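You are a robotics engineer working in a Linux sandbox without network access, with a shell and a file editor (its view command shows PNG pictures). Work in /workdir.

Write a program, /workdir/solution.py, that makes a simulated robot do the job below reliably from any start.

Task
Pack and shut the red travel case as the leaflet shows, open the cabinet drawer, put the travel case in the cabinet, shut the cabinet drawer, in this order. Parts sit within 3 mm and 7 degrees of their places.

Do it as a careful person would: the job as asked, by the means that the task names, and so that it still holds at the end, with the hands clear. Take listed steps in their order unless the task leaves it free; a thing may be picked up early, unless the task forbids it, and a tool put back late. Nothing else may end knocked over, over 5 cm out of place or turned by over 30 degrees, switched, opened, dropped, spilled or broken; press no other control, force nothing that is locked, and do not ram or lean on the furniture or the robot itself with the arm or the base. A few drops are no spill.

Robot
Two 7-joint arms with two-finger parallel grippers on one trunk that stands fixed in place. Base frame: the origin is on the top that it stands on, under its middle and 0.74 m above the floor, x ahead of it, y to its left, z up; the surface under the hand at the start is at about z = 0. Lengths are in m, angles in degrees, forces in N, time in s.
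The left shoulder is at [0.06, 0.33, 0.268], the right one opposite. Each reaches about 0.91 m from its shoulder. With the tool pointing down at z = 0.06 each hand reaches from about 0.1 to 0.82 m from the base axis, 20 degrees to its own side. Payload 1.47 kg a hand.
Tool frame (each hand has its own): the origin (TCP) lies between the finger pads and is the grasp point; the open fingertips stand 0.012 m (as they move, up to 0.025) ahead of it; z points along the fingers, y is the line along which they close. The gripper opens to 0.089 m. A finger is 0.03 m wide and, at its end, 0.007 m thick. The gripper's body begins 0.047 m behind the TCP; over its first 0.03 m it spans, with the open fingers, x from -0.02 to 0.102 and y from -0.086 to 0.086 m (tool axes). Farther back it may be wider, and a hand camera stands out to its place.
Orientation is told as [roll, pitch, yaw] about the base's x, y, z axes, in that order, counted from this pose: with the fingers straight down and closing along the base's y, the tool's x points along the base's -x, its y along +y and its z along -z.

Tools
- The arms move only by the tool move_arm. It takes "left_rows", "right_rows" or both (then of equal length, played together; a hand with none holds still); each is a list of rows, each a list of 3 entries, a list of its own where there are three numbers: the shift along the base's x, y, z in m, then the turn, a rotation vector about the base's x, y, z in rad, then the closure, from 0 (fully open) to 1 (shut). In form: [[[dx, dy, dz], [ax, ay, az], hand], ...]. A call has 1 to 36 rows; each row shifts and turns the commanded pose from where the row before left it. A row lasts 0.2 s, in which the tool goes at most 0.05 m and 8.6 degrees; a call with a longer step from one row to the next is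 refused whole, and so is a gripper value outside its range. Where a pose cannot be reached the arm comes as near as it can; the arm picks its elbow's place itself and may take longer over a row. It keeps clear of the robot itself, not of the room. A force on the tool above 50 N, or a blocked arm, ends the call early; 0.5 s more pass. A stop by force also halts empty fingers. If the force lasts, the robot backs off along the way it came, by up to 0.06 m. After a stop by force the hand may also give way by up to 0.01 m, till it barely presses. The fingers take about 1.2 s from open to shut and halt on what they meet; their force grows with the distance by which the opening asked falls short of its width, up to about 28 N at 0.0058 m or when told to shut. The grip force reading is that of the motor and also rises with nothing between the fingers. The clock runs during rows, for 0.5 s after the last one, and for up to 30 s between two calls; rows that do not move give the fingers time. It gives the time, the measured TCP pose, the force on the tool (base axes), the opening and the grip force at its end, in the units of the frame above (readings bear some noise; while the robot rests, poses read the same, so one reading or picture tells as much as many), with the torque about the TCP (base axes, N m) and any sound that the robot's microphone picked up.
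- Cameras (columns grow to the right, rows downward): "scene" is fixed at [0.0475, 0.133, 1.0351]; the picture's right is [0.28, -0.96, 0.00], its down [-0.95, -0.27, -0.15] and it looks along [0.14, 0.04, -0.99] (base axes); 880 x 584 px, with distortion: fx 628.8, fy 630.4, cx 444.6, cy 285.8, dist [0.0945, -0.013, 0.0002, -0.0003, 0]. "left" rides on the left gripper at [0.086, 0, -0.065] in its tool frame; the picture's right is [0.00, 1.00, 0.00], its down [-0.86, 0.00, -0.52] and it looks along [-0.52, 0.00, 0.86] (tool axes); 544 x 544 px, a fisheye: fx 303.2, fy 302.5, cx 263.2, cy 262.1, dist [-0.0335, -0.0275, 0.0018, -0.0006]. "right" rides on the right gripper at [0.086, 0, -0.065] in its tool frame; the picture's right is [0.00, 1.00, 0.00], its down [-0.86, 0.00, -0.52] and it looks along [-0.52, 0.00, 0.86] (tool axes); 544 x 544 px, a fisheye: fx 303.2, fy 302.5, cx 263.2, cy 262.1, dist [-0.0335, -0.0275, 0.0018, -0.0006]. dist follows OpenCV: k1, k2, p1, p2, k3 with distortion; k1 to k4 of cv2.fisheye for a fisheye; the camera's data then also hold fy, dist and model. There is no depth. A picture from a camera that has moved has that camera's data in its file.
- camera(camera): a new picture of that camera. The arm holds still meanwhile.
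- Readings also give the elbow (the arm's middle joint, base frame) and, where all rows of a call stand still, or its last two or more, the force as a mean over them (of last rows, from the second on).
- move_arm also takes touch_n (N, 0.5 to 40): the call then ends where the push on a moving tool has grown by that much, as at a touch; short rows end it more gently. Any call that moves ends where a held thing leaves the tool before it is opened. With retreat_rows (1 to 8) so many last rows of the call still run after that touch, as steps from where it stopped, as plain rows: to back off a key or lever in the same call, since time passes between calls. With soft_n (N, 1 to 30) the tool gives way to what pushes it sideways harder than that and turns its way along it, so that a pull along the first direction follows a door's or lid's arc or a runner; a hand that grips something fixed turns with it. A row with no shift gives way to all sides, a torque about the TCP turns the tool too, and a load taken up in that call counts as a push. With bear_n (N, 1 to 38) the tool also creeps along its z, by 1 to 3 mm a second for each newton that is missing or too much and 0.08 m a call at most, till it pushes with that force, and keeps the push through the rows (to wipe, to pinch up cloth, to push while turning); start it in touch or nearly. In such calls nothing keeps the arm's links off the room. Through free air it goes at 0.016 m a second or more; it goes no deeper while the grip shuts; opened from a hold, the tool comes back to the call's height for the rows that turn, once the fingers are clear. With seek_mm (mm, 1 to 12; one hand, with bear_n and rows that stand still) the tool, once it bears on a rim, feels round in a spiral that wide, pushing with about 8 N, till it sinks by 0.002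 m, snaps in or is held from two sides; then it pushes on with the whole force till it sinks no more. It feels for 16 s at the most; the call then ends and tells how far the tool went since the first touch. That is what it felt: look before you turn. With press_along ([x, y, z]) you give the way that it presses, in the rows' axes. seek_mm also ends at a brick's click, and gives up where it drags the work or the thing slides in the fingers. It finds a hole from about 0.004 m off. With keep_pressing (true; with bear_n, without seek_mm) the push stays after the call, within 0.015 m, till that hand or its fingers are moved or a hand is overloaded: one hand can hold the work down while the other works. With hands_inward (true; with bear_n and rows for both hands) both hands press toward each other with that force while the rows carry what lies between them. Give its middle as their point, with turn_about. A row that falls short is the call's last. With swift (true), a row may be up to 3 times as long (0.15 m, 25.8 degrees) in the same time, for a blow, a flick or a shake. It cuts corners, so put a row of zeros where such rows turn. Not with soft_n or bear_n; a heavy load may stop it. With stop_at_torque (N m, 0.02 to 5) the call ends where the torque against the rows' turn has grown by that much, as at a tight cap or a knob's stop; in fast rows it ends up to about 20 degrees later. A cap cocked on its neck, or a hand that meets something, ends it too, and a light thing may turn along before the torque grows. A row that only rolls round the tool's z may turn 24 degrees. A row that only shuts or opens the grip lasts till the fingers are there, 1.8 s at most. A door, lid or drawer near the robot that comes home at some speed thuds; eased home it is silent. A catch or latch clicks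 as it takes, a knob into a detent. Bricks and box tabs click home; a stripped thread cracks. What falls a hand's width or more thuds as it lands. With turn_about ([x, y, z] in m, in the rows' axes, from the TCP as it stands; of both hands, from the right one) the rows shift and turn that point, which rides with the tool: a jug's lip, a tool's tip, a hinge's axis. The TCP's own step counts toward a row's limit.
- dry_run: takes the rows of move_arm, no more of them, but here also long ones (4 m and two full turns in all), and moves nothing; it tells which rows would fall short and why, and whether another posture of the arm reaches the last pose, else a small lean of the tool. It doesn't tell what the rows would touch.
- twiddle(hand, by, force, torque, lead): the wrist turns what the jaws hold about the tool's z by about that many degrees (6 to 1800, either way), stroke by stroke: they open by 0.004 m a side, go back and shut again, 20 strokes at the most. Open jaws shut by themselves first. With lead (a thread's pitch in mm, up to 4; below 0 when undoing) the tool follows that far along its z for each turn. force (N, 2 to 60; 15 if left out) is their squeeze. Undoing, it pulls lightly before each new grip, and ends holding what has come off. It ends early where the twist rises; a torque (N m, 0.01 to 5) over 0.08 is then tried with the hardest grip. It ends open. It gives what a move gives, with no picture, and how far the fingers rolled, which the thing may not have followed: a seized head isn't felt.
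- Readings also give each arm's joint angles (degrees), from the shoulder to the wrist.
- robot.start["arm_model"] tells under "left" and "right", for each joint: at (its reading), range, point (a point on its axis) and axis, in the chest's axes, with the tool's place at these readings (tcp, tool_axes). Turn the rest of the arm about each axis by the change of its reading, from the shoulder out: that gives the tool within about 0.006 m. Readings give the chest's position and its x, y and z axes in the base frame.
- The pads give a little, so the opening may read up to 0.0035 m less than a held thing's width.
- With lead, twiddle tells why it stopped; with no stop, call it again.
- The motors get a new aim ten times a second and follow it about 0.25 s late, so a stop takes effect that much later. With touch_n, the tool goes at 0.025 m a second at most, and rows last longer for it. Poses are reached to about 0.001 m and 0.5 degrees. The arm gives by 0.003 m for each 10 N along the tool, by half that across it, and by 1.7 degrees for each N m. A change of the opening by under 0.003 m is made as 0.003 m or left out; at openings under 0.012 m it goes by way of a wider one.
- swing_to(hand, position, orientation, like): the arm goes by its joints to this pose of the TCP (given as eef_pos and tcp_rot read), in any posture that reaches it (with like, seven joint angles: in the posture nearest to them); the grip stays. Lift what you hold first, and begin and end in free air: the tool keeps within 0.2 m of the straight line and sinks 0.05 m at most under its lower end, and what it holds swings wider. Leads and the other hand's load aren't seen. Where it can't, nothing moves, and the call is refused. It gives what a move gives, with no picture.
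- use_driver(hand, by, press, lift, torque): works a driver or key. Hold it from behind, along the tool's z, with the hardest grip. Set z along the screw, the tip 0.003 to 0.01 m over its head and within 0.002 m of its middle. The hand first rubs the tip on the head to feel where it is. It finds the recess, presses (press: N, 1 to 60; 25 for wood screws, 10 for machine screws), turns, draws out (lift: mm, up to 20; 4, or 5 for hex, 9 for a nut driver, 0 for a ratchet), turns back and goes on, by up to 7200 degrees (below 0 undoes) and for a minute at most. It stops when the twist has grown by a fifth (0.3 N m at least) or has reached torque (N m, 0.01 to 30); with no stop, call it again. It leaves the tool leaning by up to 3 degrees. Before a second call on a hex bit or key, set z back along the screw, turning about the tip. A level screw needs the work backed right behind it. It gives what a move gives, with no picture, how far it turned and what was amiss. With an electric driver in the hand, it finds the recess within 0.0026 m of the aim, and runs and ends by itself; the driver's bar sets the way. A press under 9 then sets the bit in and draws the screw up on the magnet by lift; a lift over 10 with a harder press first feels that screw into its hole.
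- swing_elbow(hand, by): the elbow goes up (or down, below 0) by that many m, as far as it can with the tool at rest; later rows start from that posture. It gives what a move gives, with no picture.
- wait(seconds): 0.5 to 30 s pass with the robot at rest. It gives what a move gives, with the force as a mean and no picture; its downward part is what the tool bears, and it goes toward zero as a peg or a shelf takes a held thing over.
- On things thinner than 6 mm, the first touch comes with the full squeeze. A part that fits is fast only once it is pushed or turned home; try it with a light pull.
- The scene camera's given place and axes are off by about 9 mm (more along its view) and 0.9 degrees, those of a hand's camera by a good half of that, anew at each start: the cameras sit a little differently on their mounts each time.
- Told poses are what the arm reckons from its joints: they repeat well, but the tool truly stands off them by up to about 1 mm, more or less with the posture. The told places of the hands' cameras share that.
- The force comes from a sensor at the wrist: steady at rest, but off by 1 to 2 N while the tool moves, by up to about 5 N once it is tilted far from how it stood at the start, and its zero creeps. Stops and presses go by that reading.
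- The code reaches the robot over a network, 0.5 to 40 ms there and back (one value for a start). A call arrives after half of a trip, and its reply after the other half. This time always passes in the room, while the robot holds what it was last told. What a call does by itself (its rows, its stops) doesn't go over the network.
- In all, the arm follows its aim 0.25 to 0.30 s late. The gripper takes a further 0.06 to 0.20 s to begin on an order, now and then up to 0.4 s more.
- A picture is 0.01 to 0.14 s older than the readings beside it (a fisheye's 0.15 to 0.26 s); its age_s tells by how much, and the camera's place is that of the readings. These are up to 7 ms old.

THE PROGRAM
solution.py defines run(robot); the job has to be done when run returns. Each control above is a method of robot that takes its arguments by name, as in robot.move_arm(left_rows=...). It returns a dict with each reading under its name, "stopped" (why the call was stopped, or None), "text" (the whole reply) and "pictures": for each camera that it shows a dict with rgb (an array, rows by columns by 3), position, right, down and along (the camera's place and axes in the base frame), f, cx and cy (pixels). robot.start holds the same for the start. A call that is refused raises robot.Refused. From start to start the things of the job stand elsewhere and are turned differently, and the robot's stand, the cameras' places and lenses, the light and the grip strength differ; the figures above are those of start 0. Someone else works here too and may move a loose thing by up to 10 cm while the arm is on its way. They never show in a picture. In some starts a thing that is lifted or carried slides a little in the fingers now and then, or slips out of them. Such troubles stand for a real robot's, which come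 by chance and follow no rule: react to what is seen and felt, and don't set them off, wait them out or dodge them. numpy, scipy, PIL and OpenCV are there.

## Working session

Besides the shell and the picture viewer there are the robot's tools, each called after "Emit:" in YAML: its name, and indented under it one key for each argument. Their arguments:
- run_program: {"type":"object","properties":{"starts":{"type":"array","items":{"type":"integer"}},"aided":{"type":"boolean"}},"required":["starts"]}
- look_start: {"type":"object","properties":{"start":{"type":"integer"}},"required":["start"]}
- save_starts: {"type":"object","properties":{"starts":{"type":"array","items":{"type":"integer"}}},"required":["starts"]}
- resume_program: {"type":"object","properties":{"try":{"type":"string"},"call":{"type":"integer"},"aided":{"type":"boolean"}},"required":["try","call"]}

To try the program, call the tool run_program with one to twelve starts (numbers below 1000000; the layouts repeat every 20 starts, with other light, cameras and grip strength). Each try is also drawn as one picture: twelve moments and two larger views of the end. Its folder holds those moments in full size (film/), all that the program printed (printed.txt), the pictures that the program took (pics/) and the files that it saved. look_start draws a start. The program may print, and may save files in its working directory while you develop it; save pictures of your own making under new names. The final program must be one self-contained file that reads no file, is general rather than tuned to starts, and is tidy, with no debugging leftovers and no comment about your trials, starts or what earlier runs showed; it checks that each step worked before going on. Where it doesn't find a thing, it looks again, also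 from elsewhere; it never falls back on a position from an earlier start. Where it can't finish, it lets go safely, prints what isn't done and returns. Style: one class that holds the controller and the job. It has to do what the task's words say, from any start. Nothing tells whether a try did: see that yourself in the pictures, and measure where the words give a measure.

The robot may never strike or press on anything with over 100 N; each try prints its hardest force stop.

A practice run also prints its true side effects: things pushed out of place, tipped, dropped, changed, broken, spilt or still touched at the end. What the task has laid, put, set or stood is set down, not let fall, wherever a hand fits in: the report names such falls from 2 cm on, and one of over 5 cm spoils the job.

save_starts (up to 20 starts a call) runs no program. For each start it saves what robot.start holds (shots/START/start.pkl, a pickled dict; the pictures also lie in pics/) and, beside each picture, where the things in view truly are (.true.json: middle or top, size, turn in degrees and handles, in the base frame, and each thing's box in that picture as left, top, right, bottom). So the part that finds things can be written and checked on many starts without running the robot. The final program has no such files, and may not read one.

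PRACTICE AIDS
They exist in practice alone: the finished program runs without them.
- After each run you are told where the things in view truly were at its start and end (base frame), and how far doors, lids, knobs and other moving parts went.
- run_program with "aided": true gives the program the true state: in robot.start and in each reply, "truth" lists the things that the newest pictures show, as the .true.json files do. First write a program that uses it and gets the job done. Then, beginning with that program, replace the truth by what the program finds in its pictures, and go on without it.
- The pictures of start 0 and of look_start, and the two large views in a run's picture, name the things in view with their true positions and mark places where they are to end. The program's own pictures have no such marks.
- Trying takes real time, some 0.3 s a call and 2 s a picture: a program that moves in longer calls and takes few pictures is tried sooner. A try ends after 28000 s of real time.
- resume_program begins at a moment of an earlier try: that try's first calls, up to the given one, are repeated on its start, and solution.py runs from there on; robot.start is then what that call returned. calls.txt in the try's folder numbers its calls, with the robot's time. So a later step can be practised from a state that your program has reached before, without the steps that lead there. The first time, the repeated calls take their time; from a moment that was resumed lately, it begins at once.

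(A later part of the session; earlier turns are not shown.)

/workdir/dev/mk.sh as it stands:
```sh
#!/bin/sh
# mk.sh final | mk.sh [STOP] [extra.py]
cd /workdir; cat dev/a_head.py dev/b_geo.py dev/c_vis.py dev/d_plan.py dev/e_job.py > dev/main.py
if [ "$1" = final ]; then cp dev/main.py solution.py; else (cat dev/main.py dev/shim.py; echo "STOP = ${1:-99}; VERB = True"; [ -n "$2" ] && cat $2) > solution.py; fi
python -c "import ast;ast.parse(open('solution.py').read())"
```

```bash
cd /workdir && dev/mk.sh final && awk 'length>119' solution.py; python -m pyflakes solution.py 2>&1 | head; wc solution.py; cat dev/c_vis.py
```

```text
python3.13: No module named pyflakes
 1814 12084 97522 solution.py

# ------------------------------------------------------------------------------------- vision

def colours(rgb):
    """How much each pixel has of the colours of the things, balanced on the grey table."""
    image = cv2.GaussianBlur(rgb.astype(np.float32), (0, 0), .7) + 1
    darkest, brightest = image.min(2), image.max(2)
    grey = (darkest > .62 * brightest) & (darkest > 60)
    red, green, blue = np.moveaxis(image / (np.median(image[grey], 0) if grey.any() else 150), 2, 0)
    warm, yellow = np.log(red / green), np.log(green / blue)
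    brass = ramp(yellow, .6, .9) * ramp(warm, .55, .4)
    return {'green': green,
            'warm': ramp(warm, .1, .25),
            'red': ramp(warm, .3, .6) * ramp(yellow, .35, .15),
            'pink': ramp(warm, .08, .3) * ramp(yellow, .35, .15),
            'orange': ramp(warm, .3, .55) * ramp(yellow, .12, .35),
            'brass': brass,
            'golden': ramp(yellow - warm, .15, .4),
            'brown': ramp(warm + yellow, 0, .1) * ramp(warm, .6, .45) * ramp(green, .65, .5),
            'blue': ramp(yellow, -.15, -.35),
            'black': ramp(warm, .6, .3) * ramp(green, .55, .4),
            'lit': ramp(np.maximum(green, blue), .15, .3),
            'light': np.maximum(ramp(np.maximum(green, blue), .3, .55), brass)}


def make_view(picture, pose, gap, mount):
    """A hand's picture with its colours and the part of it that the gripper leaves free."""
    frame = Rotation.from_matrix([picture['right'], picture['down'], picture['along']]).as_matrix()
    view = {**picture, **colours(picture['rgb']), 'origin': 1000 * np.array(picture['position']),
            'frame': frame, 'mount': mount}
    rows, columns = np.indices(picture['rgb'].shape[:2])
    view['seen'] = np.float32((np.hypot(columns - picture['cx'], rows - picture['cy']) < 295) & (rows < 440))
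    tip, inner = fingertip(gap) + 3, gap / 2 - 2 if gap > 15 else -2  # a narrow gap lies in deep shade
    section = [(inner, tip), (inner + 13, tip), (inner + 22, tip - 35), (85, -47), (inner, -47)]
    for side in (1, -1):
        finger = [[x, side * y, z] for x in (-17, 17) for y, z in section]
        view['seen'] *= 1 - covered(view, pose[:3] + finger @ axes(pose).T)
    return view


def covered(view, corners):
    """The pixels that a body with these corners covers."""
    return cv2.fillConvexPoly(0 * view['seen'], cv2.convexHull(np.int32(project(view, corners))), 1)


def masked(view, keep):
    return {**view, 'seen': view['seen'] * keep}


def on_red(view):
    """A view in which whatever is neither the case's lining nor dark counts as a tool's colour."""
    return {**view, **dict.fromkeys(('light', 'blue'), view['lit'] * (1 - view['red']))}


def project(view, points):
    """Fisheye pixels of points; the view's mount corrects the camera's told place and axes."""
    turn = Rotation.from_rotvec(np.radians(view['mount'][3:])).as_matrix()
    x, y, z = np.moveaxis(((points - view['origin']) @ view['frame'].T - view['mount'][:3]) @ turn, -1, 0)
    radius = np.hypot(x, y) + 1e-9
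    angle = np.minimum(np.arctan2(radius, z), 1.3)
    scale = angle * np.polyval([*view['dist'][::-1], 1], angle ** 2) / radius
    return np.stack([view['f'] * x * scale + view['cx'], view['fy'] * y * scale + view['cy']], -1)


def top_view(views, colour, points):
    """The mean colour at a grid of points, and which of them any view shows."""
    total = count = 0
    for view in views:
        pixels = project(view, points).astype(np.float32)
        seen = cv2.remap(view['seen'], pixels, None, cv2.INTER_LINEAR)
        total = total + seen * cv2.remap(view[colour].astype(np.float32), pixels, None, cv2.INTER_LINEAR)
        count = count + seen
    return total / np.maximum(count, 1), np.minimum(count, 1)


def stencils(polygons, rim, cell, radius):
    """Weights over the inside of polygons and over a rim round them."""
    inside = np.zeros((8 * radius + 4,) * 2, np.uint8)
    cv2.fillPoly(inside, [np.int32(np.round(16 * (4 * (p / cell + radius) + 1.5))) for p in polygons], 1, shift=4)
    near = cv2.distanceTransform(1 - inside, cv2.DIST_L2, 5) <= 4 * rim / cell
    masks = [cv2.resize(np.float32(mask), None, fx=.25, fy=.25, interpolation=cv2.INTER_AREA)
             for mask in (inside, near & (inside == 0))]
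    return [mask / max(mask.sum(), 1) for mask in masks]


def search(views, layers, centre, reach, yaws, cell, base):
    """The place on a grid round a centre at which the layers of a pattern fit best, and its score."""
    radius = int(max(np.linalg.norm(np.vstack(layer.polygons), axis=1).max() + layer.rim
                     for layer in layers) / cell) + 2
    far_x, far_y = np.broadcast_to(np.int32(np.divide(reach, cell)), 2)
    y, x = cell * np.mgrid[-far_y - radius:far_y + radius + 1, -far_x - radius:far_x + radius + 1]
    parts = []
    for colour, height, polygons, weight, rim in layers:
        image, seen = top_view(views, colour, at(centre, x, y, base + height)[..., :3])
        if colour == 'light':  # a light tool can't be told from the bare table behind it
            telling = 1 - cv2.morphologyEx(image, cv2.MORPH_OPEN, np.ones((int(8 / cell) * 2 + 1,) * 2))
            image, seen = image * telling, seen * telling
        inside, around = stencils(polygons, rim, cell, radius)
        if rim:
            parts += [(2 * image - seen, weight * inside), (image, -weight * around)]
        else:
            parts += [(image, weight * inside)]
    scores = []
    for yaw in yaws:
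        turn = cv2.getRotationMatrix2D((radius, radius), -float(yaw), 1)
        scores.append(sum(cv2.matchTemplate(image, cv2.warpAffine(weights, turn, weights.shape), cv2.TM_CCORR)
                          for image, weights in parts))
    k, row, column = np.unravel_index(np.argmax(scores), np.shape(scores))
    return shifted(centre, cell * (column - far_x), cell * (row - far_y), yaws[k]), scores[k][row, column]


def match(views, name, centre, reach, spread, base=0.):
    """Where a thing is within a reach and a spread of yaw from a place, and how well it fits (up to 1)."""
    cell, layers = PATTERNS[name]
    place, _ = search(views, layers, centre, reach, np.arange(-spread, spread + 1, 5), 4 * cell, base)
    for _ in range(2):
        rough = place
        place, score = search(views, layers, rough, 6 * cell, np.arange(-5, 5.1, .5) if spread else [0], cell, base)
        if abs(np.array(local(rough, place))).max() < 5.5 * cell:
            break
    return place, score


def silhouette(view, stations, place):
    """Pixels and pixel normals of a thing's outline as the camera sees it."""
    x, y, nx, ny, low, high = stations.T
    foot, top, along, outside = project(view, np.array([
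        at(place, x, y, low), at(place, x, y, high), at(place, x - ny, y + nx, high),
        at(place, x + nx, y + ny, high)])[..., :3])
    normals = unit((along - top)[:, ::-1] * [-1, 1])
    normals *= np.sign(dot(outside - top, normals))[:, None]
    return np.where((dot(foot - top, normals) > 0)[:, None], foot, top), normals


def trace(view, name, place, span):
    """The edges that a view shows within a span of pixels from a thing's outline."""
    colour, stations = EDGES[name]
    pixels, normals = silhouette(view, stations, place)
    offsets = np.arange(-span, span + .1, .25)
    lines = (pixels[:, None] + offsets[:, None] * normals[:, None]).T[::-1]
    fall = -4 * gaussian_filter1d(map_coordinates(view[colour], lines, order=1), 2, axis=0, order=1)
    best = fall.argmax(0)
    clear = (map_coordinates(view['seen'], lines, order=1).min(0) > .9) & (fall.max(0) > .05)
    clear &= (best > 0) & (best < len(offsets) - 1)
    return stations[clear], (pixels + offsets[best, None] * normals)[clear], normals[clear]


def solve(views, traces, place, mount, freedom, scale):
    """The place and, as far as it is free, the camera's mount that fit traced edges; and the misfit."""
    def misfits(values):
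        trial = mount + freedom * values[3:] * [5, 5, 5, .5, .5, .5]
        return np.concatenate([dot(silhouette({**view, 'mount': trial}, stations, place + values[:3])[0] - marks,
                                   normals) for view, (stations, marks, normals) in zip(views, traces)]
                              + [values * np.r_[.01, .01, .01, np.full(6, .3)]])

    result = least_squares(misfits, np.zeros(9), loss='cauchy', f_scale=scale, max_nfev=10 * len(views))
    return (place + result.x[:3], mount + freedom * result.x[3:] * [5, 5, 5, .5, .5, .5],
            np.median(abs(result.fun)))


def fit(view, name, place, freedom=0):
    """Refine a place on a thing's edges. Gives it with the traced edges, or None if they don't fit."""
    mount = view['mount']
    for span in (12, 6, 3, 2):
        edges = trace({**view, 'mount': mount}, name, place, span)
        if len(edges[0]) < 20:
            return None
        place, mount, misfit = solve([view], [edges], place, mount, freedom, max(.5, span / 5))
    return (place, edges) if misfit < .8 else None


def portrait(view, tool, places):
    """The shades on a tool that lies on the rest, and how far its blue reaches if it is blue."""
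    x, y = grid(np.arange(-tool.length / 2 - 2, tool.length / 2 + 6, .5), np.linspace(-.6, .6, 5))
    points = at(places[..., None, :], x, y * np.interp(x, *np.array(tool.profile).T), RAIL_TOP + 2)
    pixels = project(view, points[..., :3]).T[::-1]
    green, blue = (map_coordinates(view[colour], pixels, order=1).T for colour in ('green', 'blue'))
    return np.stack([np.log(green) * (abs(x) < tool.length / 2 - 3), blue], -1)


def unlikeness(view, tool, place, first):
    """How much a tool differs from its first portrait, at the best small shift from a place."""
    places = shifted(place, *grid(np.arange(-3, 3.1, .25), np.arange(-.8, .9, .2), np.arange(-1, 1.1, .5)))
    return np.sqrt(((portrait(view, tool, places) - first) ** 2).sum(-1).mean(-1)).min()


def over_loop(view, case, tool, lie):
    """Whether a tool that lies so in the case is on top of its dark loop instead of under it."""
    middle = np.clip(lie[1] + (LOOP_X - lie[0]) * np.tan(np.radians(lie[2])) - tool.lane, -4.5, 4.5) + tool.lane
    x, y = np.meshgrid(LOOP_X + np.arange(-2.5, 3), middle + np.arange(-1, 2))
    return top_view([view], 'light', at(case, x, y, tool.floor + tool.height)[..., :3])[0].mean() > .4


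def hidden(view, place, x0, x1, y0, y1, low, high):
    """The pixels that a box covers."""
    corners, mask = rectangle(x0, x1, y0, y1), 0 * view['seen']
    x, y = np.linspace(corners, np.roll(corners, -1, 0), 12).T.reshape(2, -1)
    for z in np.linspace(low, high, 4):
        cv2.fillPoly(mask, [np.int32(project(view, at(place, x, y, z)[:, :3]).round())], 1)
    return mask


def oddities(view, case, rest, known):
    """A view in which 'light' is whatever belongs neither to the table, the case or the rest, nor
    to the known boxes. On the bare table, steel shows only by its edges."""
    board, inner = (hidden(view, rest, -x, x, -60 - x, 60 + x, 0, 6) for x in (43, 37))
    shell = hidden(view, case, -72, 72, -60, 60, 0, RIM)
    lining = sum(hidden(view, case, -65, 65, 5.5 * side, 52 * side, RIM, RIM) for side in (1, -1))
    free = view['seen'] * (1 - np.max([hidden(view, *box) for box in known], 0))
    table = free * (1 - board) * (1 - shell)
    image = np.log(view['rgb'] + 8.)
    detail = abs(cv2.GaussianBlur(image, (0, 0), 1.2) - cv2.GaussianBlur(image, (0, 0), 2.5)).max(2)
    grain = np.median(detail[table > 0])
    edges = np.float32(cv2.erode(table, np.ones((5, 5))) * ramp(detail, 2 * grain + .002, 3 * grain + .01))
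    disc = partial(cv2.getStructuringElement, cv2.MORPH_ELLIPSE)
    light = table * cv2.erode(cv2.dilate(edges, disc((15, 15))), disc((21, 21)))
    light += inner * np.maximum(view['brass'], view['light'] * (1 - view['brown'])) + lining * (1 - view['red'])
    return {**view, 'seen': free * np.minimum(table + inner + lining, 1), 'light': light}


def find_stray(views, tool, centre, reach, boxes, things):
    """The best fit of a tool to the oddities round a place, as (x, y, yaw, z, rise), and its score."""
    across, heights = np.arange(-reach - 45, reach + 46), np.arange(2, 33, 2)
    points = np.stack(np.meshgrid(centre[0] + across, centre[1] + across, heights, indexing='ij'), -1)
    evidence = 0
    for view in views:
        odd, seen = top_view([view], 'light', points.reshape(len(across), -1, 3))
        evidence += (odd - .3 * seen).reshape(points.shape[:3]) / len(views)
    evidence[clearance(points[..., 0, :], things) < 30] = -1
    x = np.linspace(-.47, .47, 16) * tool.length
    half, ends = np.interp(x, *np.array(tool.profile).T), tool.length / 2 + np.array([4, 8])
    inside = np.r_[x, x], np.r_[half, -half] / 2
    outside = np.r_[x, x, ends, ends, -ends, -ends], np.r_[half + 3, -half - 3, np.zeros(8)]

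    def evidence_at(lies, x, y):
        samples = at(lies[:, None], x / np.hypot(1, lies[:, 4:]), y, lies[:, 3:4] + x * lies[:, 4:] + tool.height / 2)
        return map_coordinates(evidence, ((samples[..., :3] - points[0, 0, 0]) / [1, 1, 2]).T, order=1, mode='nearest')

    chance = np.random.default_rng(0)
    odds = np.maximum(evidence.ravel(), 1e-3) ** 2
    places = np.c_[chance.choice(points.reshape(-1, 3), 20000, p=odds / odds.sum())[:, :2],
                   chance.uniform([centre[2] - 90, -10], [centre[2] + 90, 10], (20000, 2))]
    for spread in np.geomspace(4, .4, 7):
        lies = np.c_[places[:, :3], *settled(places, tool.length, boxes)]
        scores = evidence_at(lies, *inside).mean(0) - evidence_at(lies, *outside).clip(0).mean(0)
        best = places[np.argsort(-scores)[:100]]
        places = np.vstack([best, best.repeat(30, 0) + chance.normal(0, spread, (3000, 4))])
        places[:, 3] = np.clip(places[:, 3], -10, 10)
    return lies[scores.argmax()], scores.max()
```

Emit:
run_program:
  starts: [212,213,214,215,216,217,218,219,220,221,222,223]

```text
start 212: the program ran to its end; ended at 1336 s after 879 calls; force stops 0; side effects: none; picture: runs/115_start212/film.png
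truly, at the start (base frame, m): travel case middle [0.395, -0.098, 0.007], turned -122.0 degrees; knurled cuticle pusher middle [0.308, -0.299, 0.02], turned -82.0 degrees; brass ear pick middle [0.403, -0.286, 0.02], turned -82.0 degrees; pocket nail file middle [0.34, -0.294, 0.02], turned -82.0 degrees; fingernail clipper middle [0.276, -0.303, 0.021], turned -82.0 degrees; slant tweezers middle [0.435, -0.281, 0.021], turned -82.0 degrees; toenail clipper middle [0.372, -0.29, 0.022], turned -82.0 degrees; cabinet drawer middle [0.427, 0.239, 0.034], slid to 0.0 (shut 0.0, open 0.135); one drawer cabinet middle [0.452, 0.225, 0.046], turned -119.0 degrees; toenail clipper elastic middle [0.394, -0.071, 0.008], slid to -0.0 (shut 0.0, open 0.004); tool rest middle [0.356, -0.292, 0.009], turned -82.0 degrees; slant tweezers elastic middle [0.408, -0.08, 0.007], slid to -0.0 (shut 0.0, open 0.004); fingernail clipper elastic middle [0.421, -0.088, 0.007], slid to -0.0 (shut 0.0, open 0.004); pocket nail file elastic middle [0.442, -0.101, 0.009], slid to -0.0 (shut 0.0, open 0.004); travel case lid middle [0.445, -0.128, 0.004], turned to 180.0 degrees (shut 0.0, open 180.0); brass ear pick elastic middle [0.456, -0.109, 0.009], slid to -0.0 (shut 0.0, open 0.004)
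truly, at the end (base frame, m): cabinet drawer middle [0.427, 0.239, 0.034], slid to -0.0 (shut 0.0, open 0.135)
truly, parts that move: cabinet drawer slides from 0 (shut) to 135 (open) mm: 0 at the start, 0 to 135 on the way, -0 at the end; toenail clipper elastic slides from 0 (shut) to 4 (open) mm: -0 at the start, -0 to 0.4 on the way, 0.3 at the end; slant tweezers elastic slides from 0 (shut) to 4 (open) mm: -0 at the start, -0 to 0.5 on the way, 0.4 at the end; fingernail clipper elastic slides from 0 (shut) to 4 (open) mm: -0 at the start, -0 to 0.4 on the way, 0.3 at the end; pocket nail file elastic slides from 0 (shut) to 4 (open) mm: -0 at the start, -0 to 0.3 on the way, 0.3 at the end; travel case lid turns from 0 (shut) to 180 (open) degrees: 180 at the start, -0 to 181 on the way, -0 at the end; brass ear pick elastic slides from 0 (shut) to 4 (open) mm: -0 at the start, -0 to 0.3 on the way, 0.3 at the end; knurled cuticle pusher elastic slides from 0 (shut) to 4 (open) mm: -0 at the start, -0 to 0.3 on the way, 0.3 at the end
Done.

start 213: the program ran to its end; ended at 981 s after 669 calls; force stops 0; side effects: none; picture: runs/115_start213/film.png
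truly, at the start (base frame, m): travel case middle [0.217, -0.016, 0.007], turned 0.0 degrees; knurled cuticle pusher middle [0.36, -0.211, 0.02], turned -95.0 degrees; brass ear pick middle [0.456, -0.22, 0.02], turned -95.0 degrees; pocket nail file middle [0.392, -0.214, 0.02], turned -95.0 degrees; fingernail clipper middle [0.328, -0.208, 0.021], turned -95.0 degrees; slant tweezers middle [0.488, -0.222, 0.021], turned -95.0 degrees; toenail clipper middle [0.424, -0.217, 0.022], turned -95.0 degrees; cabinet drawer middle [0.388, 0.283, 0.034], slid to 0.0 (shut 0.0, open 0.135); one drawer cabinet middle [0.416, 0.288, 0.046], turned -80.0 degrees; tool rest middle [0.408, -0.215, 0.009], turned -95.0 degrees; manicure leaflet middle [0.643, -0.111, 0.133], turned -95.0 degrees; toenail clipper elastic middle [0.195, -0.032, 0.008], slid to -0.0 (shut 0.0, open 0.004); slant tweezers elastic middle [0.195, -0.015, 0.007], slid to -0.0 (shut 0.0, open 0.004); fingernail clipper elastic middle [0.195, 0.001, 0.007], slid to -0.0 (shut 0.0, open 0.004); pocket nail file elastic middle [0.195, 0.025, 0.009], slid to -0.0 (shut 0.0, open 0.004); travel case lid middle [0.217, 0.042, 0.004], turned to 180.0 degrees (shut 0.0, open 180.0)
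truly, at the end (base frame, m): cabinet drawer middle [0.387, 0.283, 0.034], slid to 0.0 (shut 0.0, open 0.135)
truly, parts that move: cabinet drawer slides from 0 (shut) to 135 (open) mm: 0 at the start, 0 to 135 on the way, 0 at the end; toenail clipper elastic slides from 0 (shut) to 4 (open) mm: -0 at the start, -0 to 0.5 on the way, 0.4 at the end; slant tweezers elastic slides from 0 (shut) to 4 (open) mm: -0 at the start, -0 to 0.5 on the way, 0.4 at the end; fingernail clipper elastic slides from 0 (shut) to 4 (open) mm: -0 at the start, -0 to 0.5 on the way, 0.3 at the end; pocket nail file elastic slides from 0 (shut) to 4 (open) mm: -0 at the start, -0 to 0.3 on the way, 0.3 at the end; travel case lid turns from 0 (shut) to 180 (open) degrees: 180 at the start, -0 to 181 on the way, -0 at the end; knurled cuticle pusher elastic slides from 0 (shut) to 4 (open) mm: -0 at the start, -0 to 0.3 on the way, 0.3 at the end; brass ear pick elastic slides from 0 (shut) to 4 (open) mm: -0 at the start, -0 to 0.3 on the way, 0.3 at the end
Done.

start 214: the program ran to its end; ended at 1085 s after 731 calls; force stops 0; side effects: none; picture: runs/115_start214/film.png
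truly, at the start (base frame, m): travel case middle [0.437, -0.074, 0.007], turned 136.0 degrees; knurled cuticle pusher middle [0.399, -0.261, 0.02], turned -126.0 degrees; brass ear pick middle [0.477, -0.317, 0.02], turned -126.0 degrees; pocket nail file middle [0.425, -0.28, 0.02], turned -126.0 degrees; fingernail clipper middle [0.374, -0.242, 0.021], turned -126.0 degrees; slant tweezers middle [0.503, -0.336, 0.021], turned -126.0 degrees; toenail clipper middle [0.451, -0.298, 0.022], turned -126.0 degrees; cabinet drawer middle [0.41, 0.275, 0.034], slid to 0.0 (shut 0.0, open 0.135); one drawer cabinet middle [0.439, 0.273, 0.046], turned -94.0 degrees; knurled cuticle pusher elastic middle [0.401, -0.143, 0.009], slid to -0.0 (shut 0.0, open 0.004); brass ear pick elastic middle [0.412, -0.131, 0.009], slid to -0.0 (shut 0.0, open 0.004); pocket nail file elastic middle [0.424, -0.119, 0.009], slid to -0.0 (shut 0.0, open 0.004); fingernail clipper elastic middle [0.441, -0.102, 0.007], slid to -0.0 (shut 0.0, open 0.004); travel case lid middle [0.397, -0.116, 0.004], turned to 180.0 degrees (shut 0.0, open 180.0); slant tweezers elastic middle [0.452, -0.09, 0.007], slid to -0.0 (shut 0.0, open 0.004); tool rest middle [0.438, -0.289, 0.009], turned -126.0 degrees
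truly, at the end (base frame, m): travel case middle [0.408, 0.274, 0.03], turned -93.0 degrees; cabinet drawer middle [0.41, 0.275, 0.034], slid to -0.0 (shut 0.0, open 0.135)
truly, parts that move: cabinet drawer slides from 0 (shut) to 135 (open) mm: 0 at the start, 0 to 135 on the way, -0 at the end; knurled cuticle pusher elastic slides from 0 (shut) to 4 (open) mm: -0 at the start, -0 to 0.3 on the way, 0.3 at the end; brass ear pick elastic slides from 0 (shut) to 4 (open) mm: -0 at the start, -0 to 0.3 on the way, 0.3 at the end; pocket nail file elastic slides from 0 (shut) to 4 (open) mm: -0 at the start, -0 to 0.3 on the way, 0.3 at the end; fingernail clipper elastic slides from 0 (shut) to 4 (open) mm: -0 at the start, -0 to 0.4 on the way, 0.3 at the end; travel case lid turns from 0 (shut) to 180 (open) degrees: 180 at the start, -0 to 181 on the way, -0 at the end; slant tweezers elastic slides from 0 (shut) to 4 (open) mm: -0 at the start, -0 to 0.5 on the way, 0.4 at the end; toenail clipper elastic slides from 0 (shut) to 4 (open) mm: -0 at the start, -0 to 0.4 on the way, 0.3 at the end
Done.

start 215: the program ran to its end; ended at 1160 s after 745 calls; force stops 0; side effects: none; picture: runs/115_start215/film.png
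truly, at the start (base frame, m): travel case middle [0.253, -0.006, 0.007], turned -152.0 degrees; knurled cuticle pusher middle [0.147, -0.209, 0.02], turned -72.0 degrees; brass ear pick middle [0.238, -0.178, 0.02], turned -72.0 degrees; pocket nail file middle [0.177, -0.199, 0.02], turned -72.0 degrees; fingernail clipper middle [0.116, -0.219, 0.021], turned -72.0 degrees; slant tweezers middle [0.268, -0.168, 0.021], turned -72.0 degrees; toenail clipper middle [0.208, -0.189, 0.022], turned -72.0 degrees; cabinet drawer middle [0.413, 0.275, 0.034], slid to 0.0 (shut 0.0, open 0.135); one drawer cabinet middle [0.439, 0.287, 0.046], turned -65.0 degrees; manicure leaflet middle [0.572, -0.166, 0.133], turned -96.0 degrees; knurled cuticle pusher elastic middle [0.307, -0.061, 0.009], slid to -0.0 (shut 0.0, open 0.004); brass ear pick elastic middle [0.299, -0.047, 0.009], slid to -0.0 (shut 0.0, open 0.004); toenail clipper elastic middle [0.265, 0.019, 0.008], slid to -0.0 (shut 0.0, open 0.004); slant tweezers elastic middle [0.272, 0.004, 0.007], slid to -0.0 (shut 0.0, open 0.004); pocket nail file elastic middle [0.291, -0.032, 0.009], slid to -0.0 (shut 0.0, open 0.004); travel case lid middle [0.279, -0.057, 0.004], turned to 180.0 degrees (shut 0.0, open 180.0)
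truly, at the end (base frame, m): travel case middle [0.41, 0.274, 0.03], turned -65.0 degrees; cabinet drawer middle [0.413, 0.275, 0.034], slid to 0.0 (shut 0.0, open 0.135)
truly, parts that move: cabinet drawer slides from 0 (shut) to 135 (open) mm: 0 at the start, 0 to 135 on the way, 0 at the end; knurled cuticle pusher elastic slides from 0 (shut) to 4 (open) mm: -0 at the start, -0 to 0.3 on the way, 0.3 at the end; brass ear pick elastic slides from 0 (shut) to 4 (open) mm: -0 at the start, -0 to 0.3 on the way, 0.3 at the end; toenail clipper elastic slides from 0 (shut) to 4 (open) mm: -0 at the start, -0 to 0.4 on the way, 0.3 at the end; slant tweezers elastic slides from 0 (shut) to 4 (open) mm: -0 at the start, -0 to 0.5 on the way, 0.4 at the end; pocket nail file elastic slides from 0 (shut) to 4 (open) mm: -0 at the start, -0 to 0.3 on the way, 0.3 at the end; travel case lid turns from 0 (shut) to 180 (open) degrees: 180 at the start, -0 to 181 on the way, -0 at the end; fingernail clipper elastic slides from 0 (shut) to 4 (open) mm: -0 at the start, -0 to 0.4 on the way, 0.3 at the end
Done.

start 216: the program ran to its end; ended at 1565 s after 997 calls; force stops 0; side effects: none; picture: runs/115_start216/film.png
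truly, at the start (base frame, m): travel case middle [0.315, -0.022, 0.007], turned -14.0 degrees; knurled cuticle pusher middle [0.183, -0.248, 0.02], turned -58.0 degrees; brass ear pick middle [0.264, -0.197, 0.02], turned -58.0 degrees; pocket nail file middle [0.21, -0.231, 0.02], turned -58.0 degrees; fingernail clipper middle [0.155, -0.264, 0.021], turned -58.0 degrees; slant tweezers middle [0.291, -0.18, 0.021], turned -58.0 degrees; toenail clipper middle [0.237, -0.214, 0.022], turned -58.0 degrees; cabinet drawer middle [0.319, 0.276, 0.034], slid to 0.0 (shut 0.0, open 0.135); manicure leaflet middle [0.583, -0.108, 0.133], turned -88.0 degrees; one drawer cabinet middle [0.346, 0.285, 0.046], turned -71.0 degrees; knurled cuticle pusher elastic middle [0.311, 0.055, 0.009], slid to -0.0 (shut 0.0, open 0.004); brass ear pick elastic middle [0.308, 0.039, 0.009], slid to -0.0 (shut 0.0, open 0.004); travel case lid middle [0.329, 0.034, 0.004], turned to 180.0 degrees (shut 0.0, open 180.0); pocket nail file elastic middle [0.304, 0.023, 0.009], slid to -0.0 (shut 0.0, open 0.004); fingernail clipper elastic middle [0.298, -0.001, 0.007], slid to -0.0 (shut 0.0, open 0.004); slant tweezers elastic middle [0.294, -0.016, 0.007], slid to -0.0 (shut 0.0, open 0.004)
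truly, at the end (base frame, m): cabinet drawer middle [0.339, 0.252, 0.034], slid to 0.0 (shut 0.0, open 0.135)
truly, parts that move: cabinet drawer slides from 0 (shut) to 135 (open) mm: 0 at the start, 0 to 135 on the way, 0 at the end; knurled cuticle pusher elastic slides from 0 (shut) to 4 (open) mm: -0 at the start, -0 to 0.3 on the way, 0.3 at the end; brass ear pick elastic slides from 0 (shut) to 4 (open) mm: -0 at the start, -0 to 0.3 on the way, 0.3 at the end; travel case lid turns from 0 (shut) to 180 (open) degrees: 180 at the start, -0 to 181 on the way, -0 at the end; pocket nail file elastic slides from 0 (shut) to 4 (open) mm: -0 at the start, -0 to 0.3 on the way, 0.3 at the end; fingernail clipper elastic slides from 0 (shut) to 4 (open) mm: -0 at the start, -0 to 0.5 on the way, 0.3 at the end; slant tweezers elastic slides from 0 (shut) to 4 (open) mm: -0 at the start, -0 to 0.5 on the way, 0.4 at the end; toenail clipper elastic slides from 0 (shut) to 4 (open) mm: -0 at the start, -0 to 0.4 on the way, 0.4 at the end
Done.

start 217: the program ran to its end; ended at 1014 s after 670 calls; force stops 0; side effects: none; picture: runs/115_start217/film.png
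truly, at the start (base frame, m): travel case middle [0.221, -0.103, 0.007], turned -1.0 degrees; knurled cuticle pusher middle [0.262, -0.216, 0.02], turned -124.0 degrees; brass ear pick middle [0.341, -0.27, 0.02], turned -124.0 degrees; pocket nail file middle [0.288, -0.234, 0.02], turned -124.0 degrees; fingernail clipper middle [0.236, -0.197, 0.021], turned -124.0 degrees; slant tweezers middle [0.368, -0.288, 0.021], turned -124.0 degrees; toenail clipper middle [0.315, -0.252, 0.022], turned -124.0 degrees; cabinet drawer middle [0.425, 0.082, 0.034], slid to 0.0 (shut 0.0, open 0.135); one drawer cabinet middle [0.454, 0.082, 0.046], turned -90.0 degrees; tool rest middle [0.302, -0.243, 0.009], turned -124.0 degrees; manicure leaflet middle [0.673, -0.199, 0.133], turned -86.0 degrees; travel case lid middle [0.223, -0.045, 0.004], turned to 180.0 degrees (shut 0.0, open 180.0); toenail clipper elastic middle [0.199, -0.118, 0.008], slid to -0.0 (shut 0.0, open 0.004); knurled cuticle pusher elastic middle [0.201, -0.028, 0.009], slid to -0.0 (shut 0.0, open 0.004); brass ear pick elastic middle [0.201, -0.045, 0.009], slid to -0.0 (shut 0.0, open 0.004); slant tweezers elastic middle [0.199, -0.101, 0.007], slid to -0.0 (shut 0.0, open 0.004)
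truly, at the end (base frame, m): cabinet drawer middle [0.425, 0.082, 0.034], slid to 0.0 (shut 0.0, open 0.135)
truly, parts that move: cabinet drawer slides from 0 (shut) to 135 (open) mm: 0 at the start, 0 to 135 on the way, 0 at the end; travel case lid turns from 0 (shut) to 180 (open) degrees: 180 at the start, -0 to 181 on the way, -0 at the end; toenail clipper elastic slides from 0 (shut) to 4 (open) mm: -0 at the start, -0 to 0.5 on the way, 0.4 at the end; knurled cuticle pusher elastic slides from 0 (shut) to 4 (open) mm: -0 at the start, -0 to 0.3 on the way, 0.3 at the end; brass ear pick elastic slides from 0 (shut) to 4 (open) mm: -0 at the start, -0 to 0.3 on the way, 0.3 at the end; slant tweezers elastic slides from 0 (shut) to 4 (open) mm: -0 at the start, -0 to 0.5 on the way, 0.4 at the end; pocket nail file elastic slides from 0 (shut) to 4 (open) mm: -0 at the start, -0 to 0.3 on the way, 0.3 at the end; fingernail clipper elastic slides from 0 (shut) to 4 (open) mm: -0 at the start, -0 to 0.5 on the way, 0.4 at the end
Done.

start 218: the program ran to its end; ended at 1601 s after 1021 calls; force stops 0; side effects: none; picture: runs/115_start218/film.png
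truly, at the start (base frame, m): travel case middle [0.162, -0.029, 0.007], turned 146.0 degrees; knurled cuticle pusher middle [0.118, -0.198, 0.02], turned -88.0 degrees; brass ear pick middle [0.214, -0.195, 0.02], turned -88.0 degrees; pocket nail file middle [0.15, -0.197, 0.02], turned -88.0 degrees; fingernail clipper middle [0.086, -0.199, 0.021], turned -88.0 degrees; slant tweezers middle [0.246, -0.194, 0.021], turned -88.0 degrees; toenail clipper middle [0.182, -0.196, 0.022], turned -88.0 degrees; cabinet drawer middle [0.329, 0.202, 0.034], slid to 0.0 (shut 0.0, open 0.135); one drawer cabinet middle [0.358, 0.199, 0.046], turned -97.0 degrees; manicure leaflet middle [0.534, -0.217, 0.133], turned -97.0 degrees; tool rest middle [0.166, -0.196, 0.009], turned -88.0 degrees; pocket nail file elastic middle [0.157, -0.076, 0.009], slid to -0.0 (shut 0.0, open 0.004); fingernail clipper elastic middle [0.171, -0.055, 0.007], slid to -0.0 (shut 0.0, open 0.004); brass ear pick elastic middle [0.148, -0.089, 0.009], slid to -0.0 (shut 0.0, open 0.004); slant tweezers elastic middle [0.18, -0.042, 0.007], slid to -0.0 (shut 0.0, open 0.004); knurled cuticle pusher elastic middle [0.139, -0.103, 0.009], slid to -0.0 (shut 0.0, open 0.004)
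truly, at the end (base frame, m): cabinet drawer middle [0.329, 0.202, 0.034], slid to -0.0 (shut 0.0, open 0.135)
truly, parts that move: cabinet drawer slides from 0 (shut) to 135 (open) mm: 0 at the start, 0 to 135 on the way, -0 at the end; pocket nail file elastic slides from 0 (shut) to 4 (open) mm: -0 at the start, -0 to 0.3 on the way, 0.3 at the end; fingernail clipper elastic slides from 0 (shut) to 4 (open) mm: -0 at the start, -0 to 0.4 on the way, 0.2 at the end; brass ear pick elastic slides from 0 (shut) to 4 (open) mm: -0 at the start, -0 to 0.3 on the way, 0.3 at the end; slant tweezers elastic slides from 0 (shut) to 4 (open) mm: -0 at the start, -0 to 0.5 on the way, 0.4 at the end; knurled cuticle pusher elastic slides from 0 (shut) to 4 (open) mm: -0 at the start, -0 to 0.3 on the way, 0.3 at the end; toenail clipper elastic slides from 0 (shut) to 4 (open) mm: -0 at the start, -0 to 0.5 on the way, 0.4 at the end; travel case lid turns from 0 (shut) to 180 (open) degrees: 180 at the start, -0 to 181 on the way, -0 at the end
make room to work: the right arm stopped: stopped in row 13 (right hand): the held thing left the tool; the commanded pose is now the measured one
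make room to work: the right arm stopped: stopped in row 1 (right hand): the held thing left the tool; the commanded pose is now the measured one
Done.

start 219: the program ran to its end; ended at 1579 s after 1070 calls; force stops 0; side effects: none; picture: runs/115_start219/film.png
truly, at the start (base frame, m): travel case middle [0.27, -0.119, 0.007], turned -21.0 degrees; knurled cuticle pusher middle [0.213, -0.263, 0.02], turned -86.0 degrees; brass ear pick middle [0.309, -0.256, 0.02], turned -86.0 degrees; pocket nail file middle [0.245, -0.261, 0.02], turned -86.0 degrees; fingernail clipper middle [0.181, -0.266, 0.021], turned -86.0 degrees; slant tweezers middle [0.341, -0.254, 0.021], turned -86.0 degrees; toenail clipper middle [0.277, -0.259, 0.022], turned -86.0 degrees; cabinet drawer middle [0.436, 0.198, 0.034], slid to 0.0 (shut 0.0, open 0.135); manicure leaflet middle [0.54, -0.189, 0.133], turned -78.0 degrees; one drawer cabinet middle [0.465, 0.197, 0.046], turned -93.0 degrees; tool rest middle [0.261, -0.26, 0.009], turned -86.0 degrees; knurled cuticle pusher elastic middle [0.276, -0.042, 0.009], slid to -0.0 (shut 0.0, open 0.004); brass ear pick elastic middle [0.27, -0.057, 0.009], slid to -0.0 (shut 0.0, open 0.004); travel case lid middle [0.29, -0.065, 0.004], turned to 180.0 degrees (shut 0.0, open 180.0); pocket nail file elastic middle [0.264, -0.072, 0.009], slid to -0.0 (shut 0.0, open 0.004); toenail clipper elastic middle [0.243, -0.126, 0.008], slid to -0.0 (shut 0.0, open 0.004)
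truly, at the end (base frame, m): cabinet drawer middle [0.436, 0.199, 0.034], slid to -0.0 (shut 0.0, open 0.135)
truly, parts that move: cabinet drawer slides from 0 (shut) to 135 (open) mm: 0 at the start, 0 to 135 on the way, -0 at the end; knurled cuticle pusher elastic slides from 0 (shut) to 4 (open) mm: -0 at the start, -0 to 0.3 on the way, 0.3 at the end; brass ear pick elastic slides from 0 (shut) to 4 (open) mm: -0 at the start, -0 to 0.3 on the way, 0.3 at the end; travel case lid turns from 0 (shut) to 180 (open) degrees: 180 at the start, -0 to 181 on the way, -0 at the end; pocket nail file elastic slides from 0 (shut) to 4 (open) mm: -0 at the start, -0 to 0.3 on the way, 0.3 at the end; toenail clipper elastic slides from 0 (shut) to 4 (open) mm: -0 at the start, -0 to 0.5 on the way, 0.4 at the end; fingernail clipper elastic slides from 0 (shut) to 4 (open) mm: -0 at the start, -0 to 0.5 on the way, 0.4 at the end; slant tweezers elastic slides from 0 (shut) to 4 (open) mm: -0 at the start, -0 to 0.5 on the way, 0.4 at the end
make room to work: the right arm stopped: stopped in row 6 (right hand): the held thing left the tool; the commanded pose is now the measured one
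pack the fingernail clipper: the right arm stopped: stopped in row 7 (right hand): the held thing left the tool; the commanded pose is now the measured one
Done.

start 220: the program ran to its end; ended at 1096 s after 728 calls; force stops 0; side effects: none; picture: runs/115_start220/film.png
truly, at the start (base frame, m): travel case middle [0.162, 0.135, 0.007], turned 154.0 degrees; knurled cuticle pusher middle [0.143, -0.052, 0.02], turned -118.0 degrees; brass ear pick middle [0.228, -0.097, 0.02], turned -118.0 degrees; pocket nail file middle [0.172, -0.067, 0.02], turned -118.0 degrees; fingernail clipper middle [0.115, -0.037, 0.021], turned -118.0 degrees; slant tweezers middle [0.256, -0.112, 0.021], turned -118.0 degrees; toenail clipper middle [0.2, -0.082, 0.022], turned -118.0 degrees; cabinet drawer middle [0.366, 0.438, 0.034], slid to 0.0 (shut 0.0, open 0.135); manicure leaflet middle [0.57, 0.03, 0.133], turned -88.0 degrees; one drawer cabinet middle [0.394, 0.429, 0.046], turned -108.0 degrees; toenail clipper elastic middle [0.188, 0.139, 0.008], slid to -0.0 (shut 0.0, open 0.004); slant tweezers elastic middle [0.181, 0.124, 0.007], slid to -0.0 (shut 0.0, open 0.004); fingernail clipper elastic middle [0.174, 0.11, 0.007], slid to -0.0 (shut 0.0, open 0.004); pocket nail file elastic middle [0.163, 0.088, 0.009], slid to -0.0 (shut 0.0, open 0.004); tool rest middle [0.186, -0.074, 0.009], turned -118.0 degrees; brass ear pick elastic middle [0.156, 0.073, 0.009], slid to -0.0 (shut 0.0, open 0.004)
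truly, at the end (base frame, m): cabinet drawer middle [0.366, 0.438, 0.034], slid to 0.0 (shut 0.0, open 0.135); one drawer cabinet middle [0.393, 0.429, 0.046], turned -107.0 degrees
truly, parts that move: cabinet drawer slides from 0 (shut) to 135 (open) mm: 0 at the start, 0 to 135 on the way, 0 at the end; toenail clipper elastic slides from 0 (shut) to 4 (open) mm: -0 at the start, -0 to 0.4 on the way, 0.3 at the end; slant tweezers elastic slides from 0 (shut) to 4 (open) mm: -0 at the start, -0 to 0.5 on the way, 0.4 at the end; fingernail clipper elastic slides from 0 (shut) to 4 (open) mm: -0 at the start, -0 to 0.4 on the way, 0.3 at the end; pocket nail file elastic slides from 0 (shut) to 4 (open) mm: -0 at the start, -0 to 0.3 on the way, 0.3 at the end; brass ear pick elastic slides from 0 (shut) to 4 (open) mm: -0 at the start, -0 to 0.3 on the way, 0.3 at the end; knurled cuticle pusher elastic slides from 0 (shut) to 4 (open) mm: -0 at the start, -0 to 0.3 on the way, 0.3 at the end; travel case lid turns from 0 (shut) to 180 (open) degrees: 180 at the start, -0 to 181 on the way, -0 at the end
Done.

start 221: the program ran to its end; ended at 1429 s after 924 calls; force stops 0; side effects: none; picture: runs/115_start221/film.png
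truly, at the start (base frame, m): travel case middle [0.329, -0.061, 0.007], turned -35.0 degrees; knurled cuticle pusher middle [0.241, -0.252, 0.02], turned -59.0 degrees; brass ear pick middle [0.323, -0.203, 0.02], turned -59.0 degrees; pocket nail file middle [0.268, -0.235, 0.02], turned -59.0 degrees; fingernail clipper middle [0.213, -0.268, 0.021], turned -59.0 degrees; slant tweezers middle [0.351, -0.186, 0.021], turned -59.0 degrees; toenail clipper middle [0.296, -0.219, 0.022], turned -59.0 degrees; cabinet drawer middle [0.328, 0.252, 0.034], slid to 0.0 (shut 0.0, open 0.135); one drawer cabinet middle [0.356, 0.257, 0.046], turned -81.0 degrees; knurled cuticle pusher elastic middle [0.353, 0.013, 0.009], slid to -0.0 (shut 0.0, open 0.004); brass ear pick elastic middle [0.343, -0.001, 0.009], slid to -0.0 (shut 0.0, open 0.004); pocket nail file elastic middle [0.334, -0.014, 0.009], slid to -0.0 (shut 0.0, open 0.004); travel case lid middle [0.361, -0.013, 0.004], turned to 180.0 degrees (shut 0.0, open 180.0); fingernail clipper elastic middle [0.32, -0.034, 0.007], slid to -0.0 (shut 0.0, open 0.004); tool rest middle [0.282, -0.227, 0.009], turned -59.0 degrees; slant tweezers elastic middle [0.311, -0.047, 0.007], slid to -0.0 (shut 0.0, open 0.004)
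truly, at the end (base frame, m): cabinet drawer middle [0.362, 0.256, 0.034], slid to 0.0 (shut 0.0, open 0.135)
truly, parts that move: cabinet drawer slides from 0 (shut) to 135 (open) mm: 0 at the start, 0 to 135 on the way, 0 at the end; knurled cuticle pusher elastic slides from 0 (shut) to 4 (open) mm: -0 at the start, -0 to 0.3 on the way, 0.3 at the end; brass ear pick elastic slides from 0 (shut) to 4 (open) mm: -0 at the start, -0 to 0.3 on the way, 0.3 at the end; pocket nail file elastic slides from 0 (shut) to 4 (open) mm: -0 at the start, -0 to 0.3 on the way, 0.3 at the end; travel case lid turns from 0 (shut) to 180 (open) degrees: 180 at the start, -0 to 181 on the way, -0 at the end; fingernail clipper elastic slides from 0 (shut) to 4 (open) mm: -0 at the start, -0 to 0.4 on the way, 0.3 at the end; slant tweezers elastic slides from 0 (shut) to 4 (open) mm: -0 at the start, -0 to 0.5 on the way, 0.5 at the end; toenail clipper elastic slides from 0 (shut) to 4 (open) mm: -0 at the start, -0 to 0.4 on the way, 0.3 at the end
Done.

start 222: the program ran to its end; ended at 1285 s after 819 calls; force stops 0; side effects: none; picture: runs/115_start222/film.png
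truly, at the start (base frame, m): travel case middle [0.295, 0.043, 0.007], turned 86.0 degrees; knurled cuticle pusher middle [0.264, -0.227, 0.02], turned -81.0 degrees; brass ear pick middle [0.359, -0.212, 0.02], turned -81.0 degrees; pocket nail file middle [0.296, -0.222, 0.02], turned -81.0 degrees; fingernail clipper middle [0.233, -0.232, 0.021], turned -81.0 degrees; slant tweezers middle [0.391, -0.206, 0.021], turned -81.0 degrees; toenail clipper middle [0.327, -0.217, 0.022], turned -81.0 degrees; cabinet drawer middle [0.37, 0.321, 0.034], slid to 0.0 (shut 0.0, open 0.135); one drawer cabinet middle [0.396, 0.309, 0.046], turned -115.0 degrees; toenail clipper elastic middle [0.309, 0.02, 0.008], slid to -0.0 (shut 0.0, open 0.004); slant tweezers elastic middle [0.292, 0.021, 0.007], slid to -0.0 (shut 0.0, open 0.004); manicure leaflet middle [0.611, -0.136, 0.133], turned -90.0 degrees; fingernail clipper elastic middle [0.276, 0.022, 0.007], slid to -0.0 (shut 0.0, open 0.004); pocket nail file elastic middle [0.252, 0.024, 0.009], slid to -0.0 (shut 0.0, open 0.004); brass ear pick elastic middle [0.236, 0.025, 0.009], slid to -0.0 (shut 0.0, open 0.004); knurled cuticle pusher elastic middle [0.219, 0.026, 0.009], slid to -0.0 (shut 0.0, open 0.004)
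truly, at the end (base frame, m): cabinet drawer middle [0.369, 0.321, 0.034], slid to -0.0 (shut 0.0, open 0.135); one drawer cabinet middle [0.395, 0.309, 0.046], turned -115.0 degrees
truly, parts that move: cabinet drawer slides from 0 (shut) to 135 (open) mm: 0 at the start, 0 to 135 on the way, -0 at the end; toenail clipper elastic slides from 0 (shut) to 4 (open) mm: -0 at the start, -0 to 0.4 on the way, 0.3 at the end; slant tweezers elastic slides from 0 (shut) to 4 (open) mm: -0 at the start, -0 to 0.4 on the way, 0.4 at the end; fingernail clipper elastic slides from 0 (shut) to 4 (open) mm: -0 at the start, -0 to 0.4 on the way, 0.2 at the end; pocket nail file elastic slides from 0 (shut) to 4 (open) mm: -0 at the start, -0 to 0.3 on the way, 0.3 at the end; brass ear pick elastic slides from 0 (shut) to 4 (open) mm: -0 at the start, -0 to 0.3 on the way, 0.3 at the end; knurled cuticle pusher elastic slides from 0 (shut) to 4 (open) mm: -0 at the start, -0 to 0.3 on the way, 0.3 at the end; travel case lid turns from 0 (shut) to 180 (open) degrees: 180 at the start, -0 to 181 on the way, -0 at the end
Done.

start 223: the program ran to its end; ended at 1288 s after 870 calls; force stops 0; side effects: none; picture: runs/115_start223/film.png
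truly, at the start (base frame, m): travel case middle [0.315, 0.017, 0.007], turned 7.0 degrees; knurled cuticle pusher middle [0.314, -0.146, 0.02], turned -121.0 degrees; brass ear pick middle [0.396, -0.196, 0.02], turned -121.0 degrees; pocket nail file middle [0.341, -0.163, 0.02], turned -121.0 degrees; fingernail clipper middle [0.286, -0.129, 0.021], turned -121.0 degrees; slant tweezers middle [0.423, -0.213, 0.021], turned -121.0 degrees; toenail clipper middle [0.368, -0.179, 0.022], turned -121.0 degrees; cabinet drawer middle [0.47, 0.379, 0.034], slid to 0.0 (shut 0.0, open 0.135); one drawer cabinet middle [0.499, 0.382, 0.046], turned -84.0 degrees; manicure leaflet middle [0.603, -0.066, 0.133], turned -94.0 degrees; tool rest middle [0.355, -0.171, 0.009], turned -121.0 degrees; toenail clipper elastic middle [0.296, -0.001, 0.008], slid to -0.0 (shut 0.0, open 0.004); slant tweezers elastic middle [0.294, 0.016, 0.007], slid to -0.0 (shut 0.0, open 0.004); fingernail clipper elastic middle [0.292, 0.031, 0.007], slid to -0.0 (shut 0.0, open 0.004); pocket nail file elastic middle [0.289, 0.056, 0.009], slid to -0.0 (shut 0.0, open 0.004); travel case lid middle [0.309, 0.075, 0.004], turned to 180.0 degrees (shut 0.0, open 180.0)
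truly, at the end (base frame, m): travel case middle [0.466, 0.379, 0.03], turned -85.0 degrees; cabinet drawer middle [0.468, 0.379, 0.034], slid to -0.0 (shut 0.0, open 0.135); travel case lid middle [0.466, 0.379, 0.046], turned to -0.0 degrees (shut 0.0, open 180.0); one drawer cabinet middle [0.497, 0.382, 0.046], turned -84.0 degrees
truly, parts that move: cabinet drawer slides from 0 (shut) to 135 (open) mm: 0 at the start, 0 to 135 on the way, -0 at the end; toenail clipper elastic slides from 0 (shut) to 4 (open) mm: -0 at the start, -0 to 0.5 on the way, 0.3 at the end; slant tweezers elastic slides from 0 (shut) to 4 (open) mm: -0 at the start, -0 to 0.5 on the way, 0.4 at the end; fingernail clipper elastic slides from 0 (shut) to 4 (open) mm: -0 at the start, -0 to 0.5 on the way, 0.4 at the end; pocket nail file elastic slides from 0 (shut) to 4 (open) mm: -0 at the start, -0 to 0.3 on the way, 0.3 at the end; travel case lid turns from 0 (shut) to 180 (open) degrees: 180 at the start, -0 to 181 on the way, -0 at the end; knurled cuticle pusher elastic slides from 0 (shut) to 4 (open) mm: -0 at the start, -0 to 0.3 on the way, 0.3 at the end; brass ear pick elastic slides from 0 (shut) to 4 (open) mm: -0 at the start, -0 to 0.3 on the way, 0.3 at the end
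Done.
```

```bash
cd /workdir && cp solution.py /tmp/final115.py && cp solution.py dev/final115.py; ls runs/115_start212 ; ls runs/115_start212/pics | tail -8; cat runs/115_start212/pics/$(ls runs/115_start212/pics | grep json | tail -1); echo; cat dev/mp.py; tail -5 runs/115_start212/calls.txt; grep -c camera runs/115_start212/calls.txt
```

```text
calls.txt
film
film.png
pics
printed.txt
solution.py
900_left.json
900_left.png
918_left.json
918_left.png
922_left.json
922_left.png
938_left.json
938_left.png
{"position": [0.3739, 0.2709, 0.3339], "right": [0.934, 0.3573, 0.0003], "down": [0.3479, -0.9098, 0.2263], "along": [0.0811, -0.2113, -0.9741], "f": 303.2, "cx": 263.2, "cy": 262.1, "fy": 302.5, "dist": [-0.0335, -0.0275, 0.0018, -0.0006], "model": "fisheye", "age_s": 0.211}
# mp.py RUN_START n.. [S=scale] [crop=x0,y0,x1,y1] [C=columns]: montage of a run's own pictures -> v/a.png
import sys,glob,cv2,numpy as np
sys.path.insert(0,'/workdir/dev'); from vis import mont
a=sys.argv[1].split('_'); d=glob.glob('/workdir/runs/%03d_start%s'%(int(a[0]),a[1]))[0]
o=dict(x.split('=') for x in sys.argv[2:] if '=' in x); ims=[]
for n in [x for x in sys.argv[2:] if '=' not in x]:
    f=glob.glob(d+'/pics/%03d_*.png'%int(n))[0]; im=cv2.imread(f)[...,::-1]
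    x0,y0,x1,y1=map(int,o.get('crop','0,0,544,544').split(',')); s=float(o.get('S',1))
    im=cv2.resize(im[y0:y1,x0:x1],None,fx=s,fy=s,interpolation=cv2.INTER_CUBIC if s>1 else cv2.INTER_AREA).copy()
    cv2.putText(im,n,(3,18),0,.6,(255,255,0),2); ims.append(im)
mont(ims,int(o.get('C',4)),'/workdir/v/a.png')
875 1329.7 s wait
876 1329.7 s camera
877 1330.6 s dry_run
878 1335.3 s move_arm
879 1336.0 s move_arm
105
```

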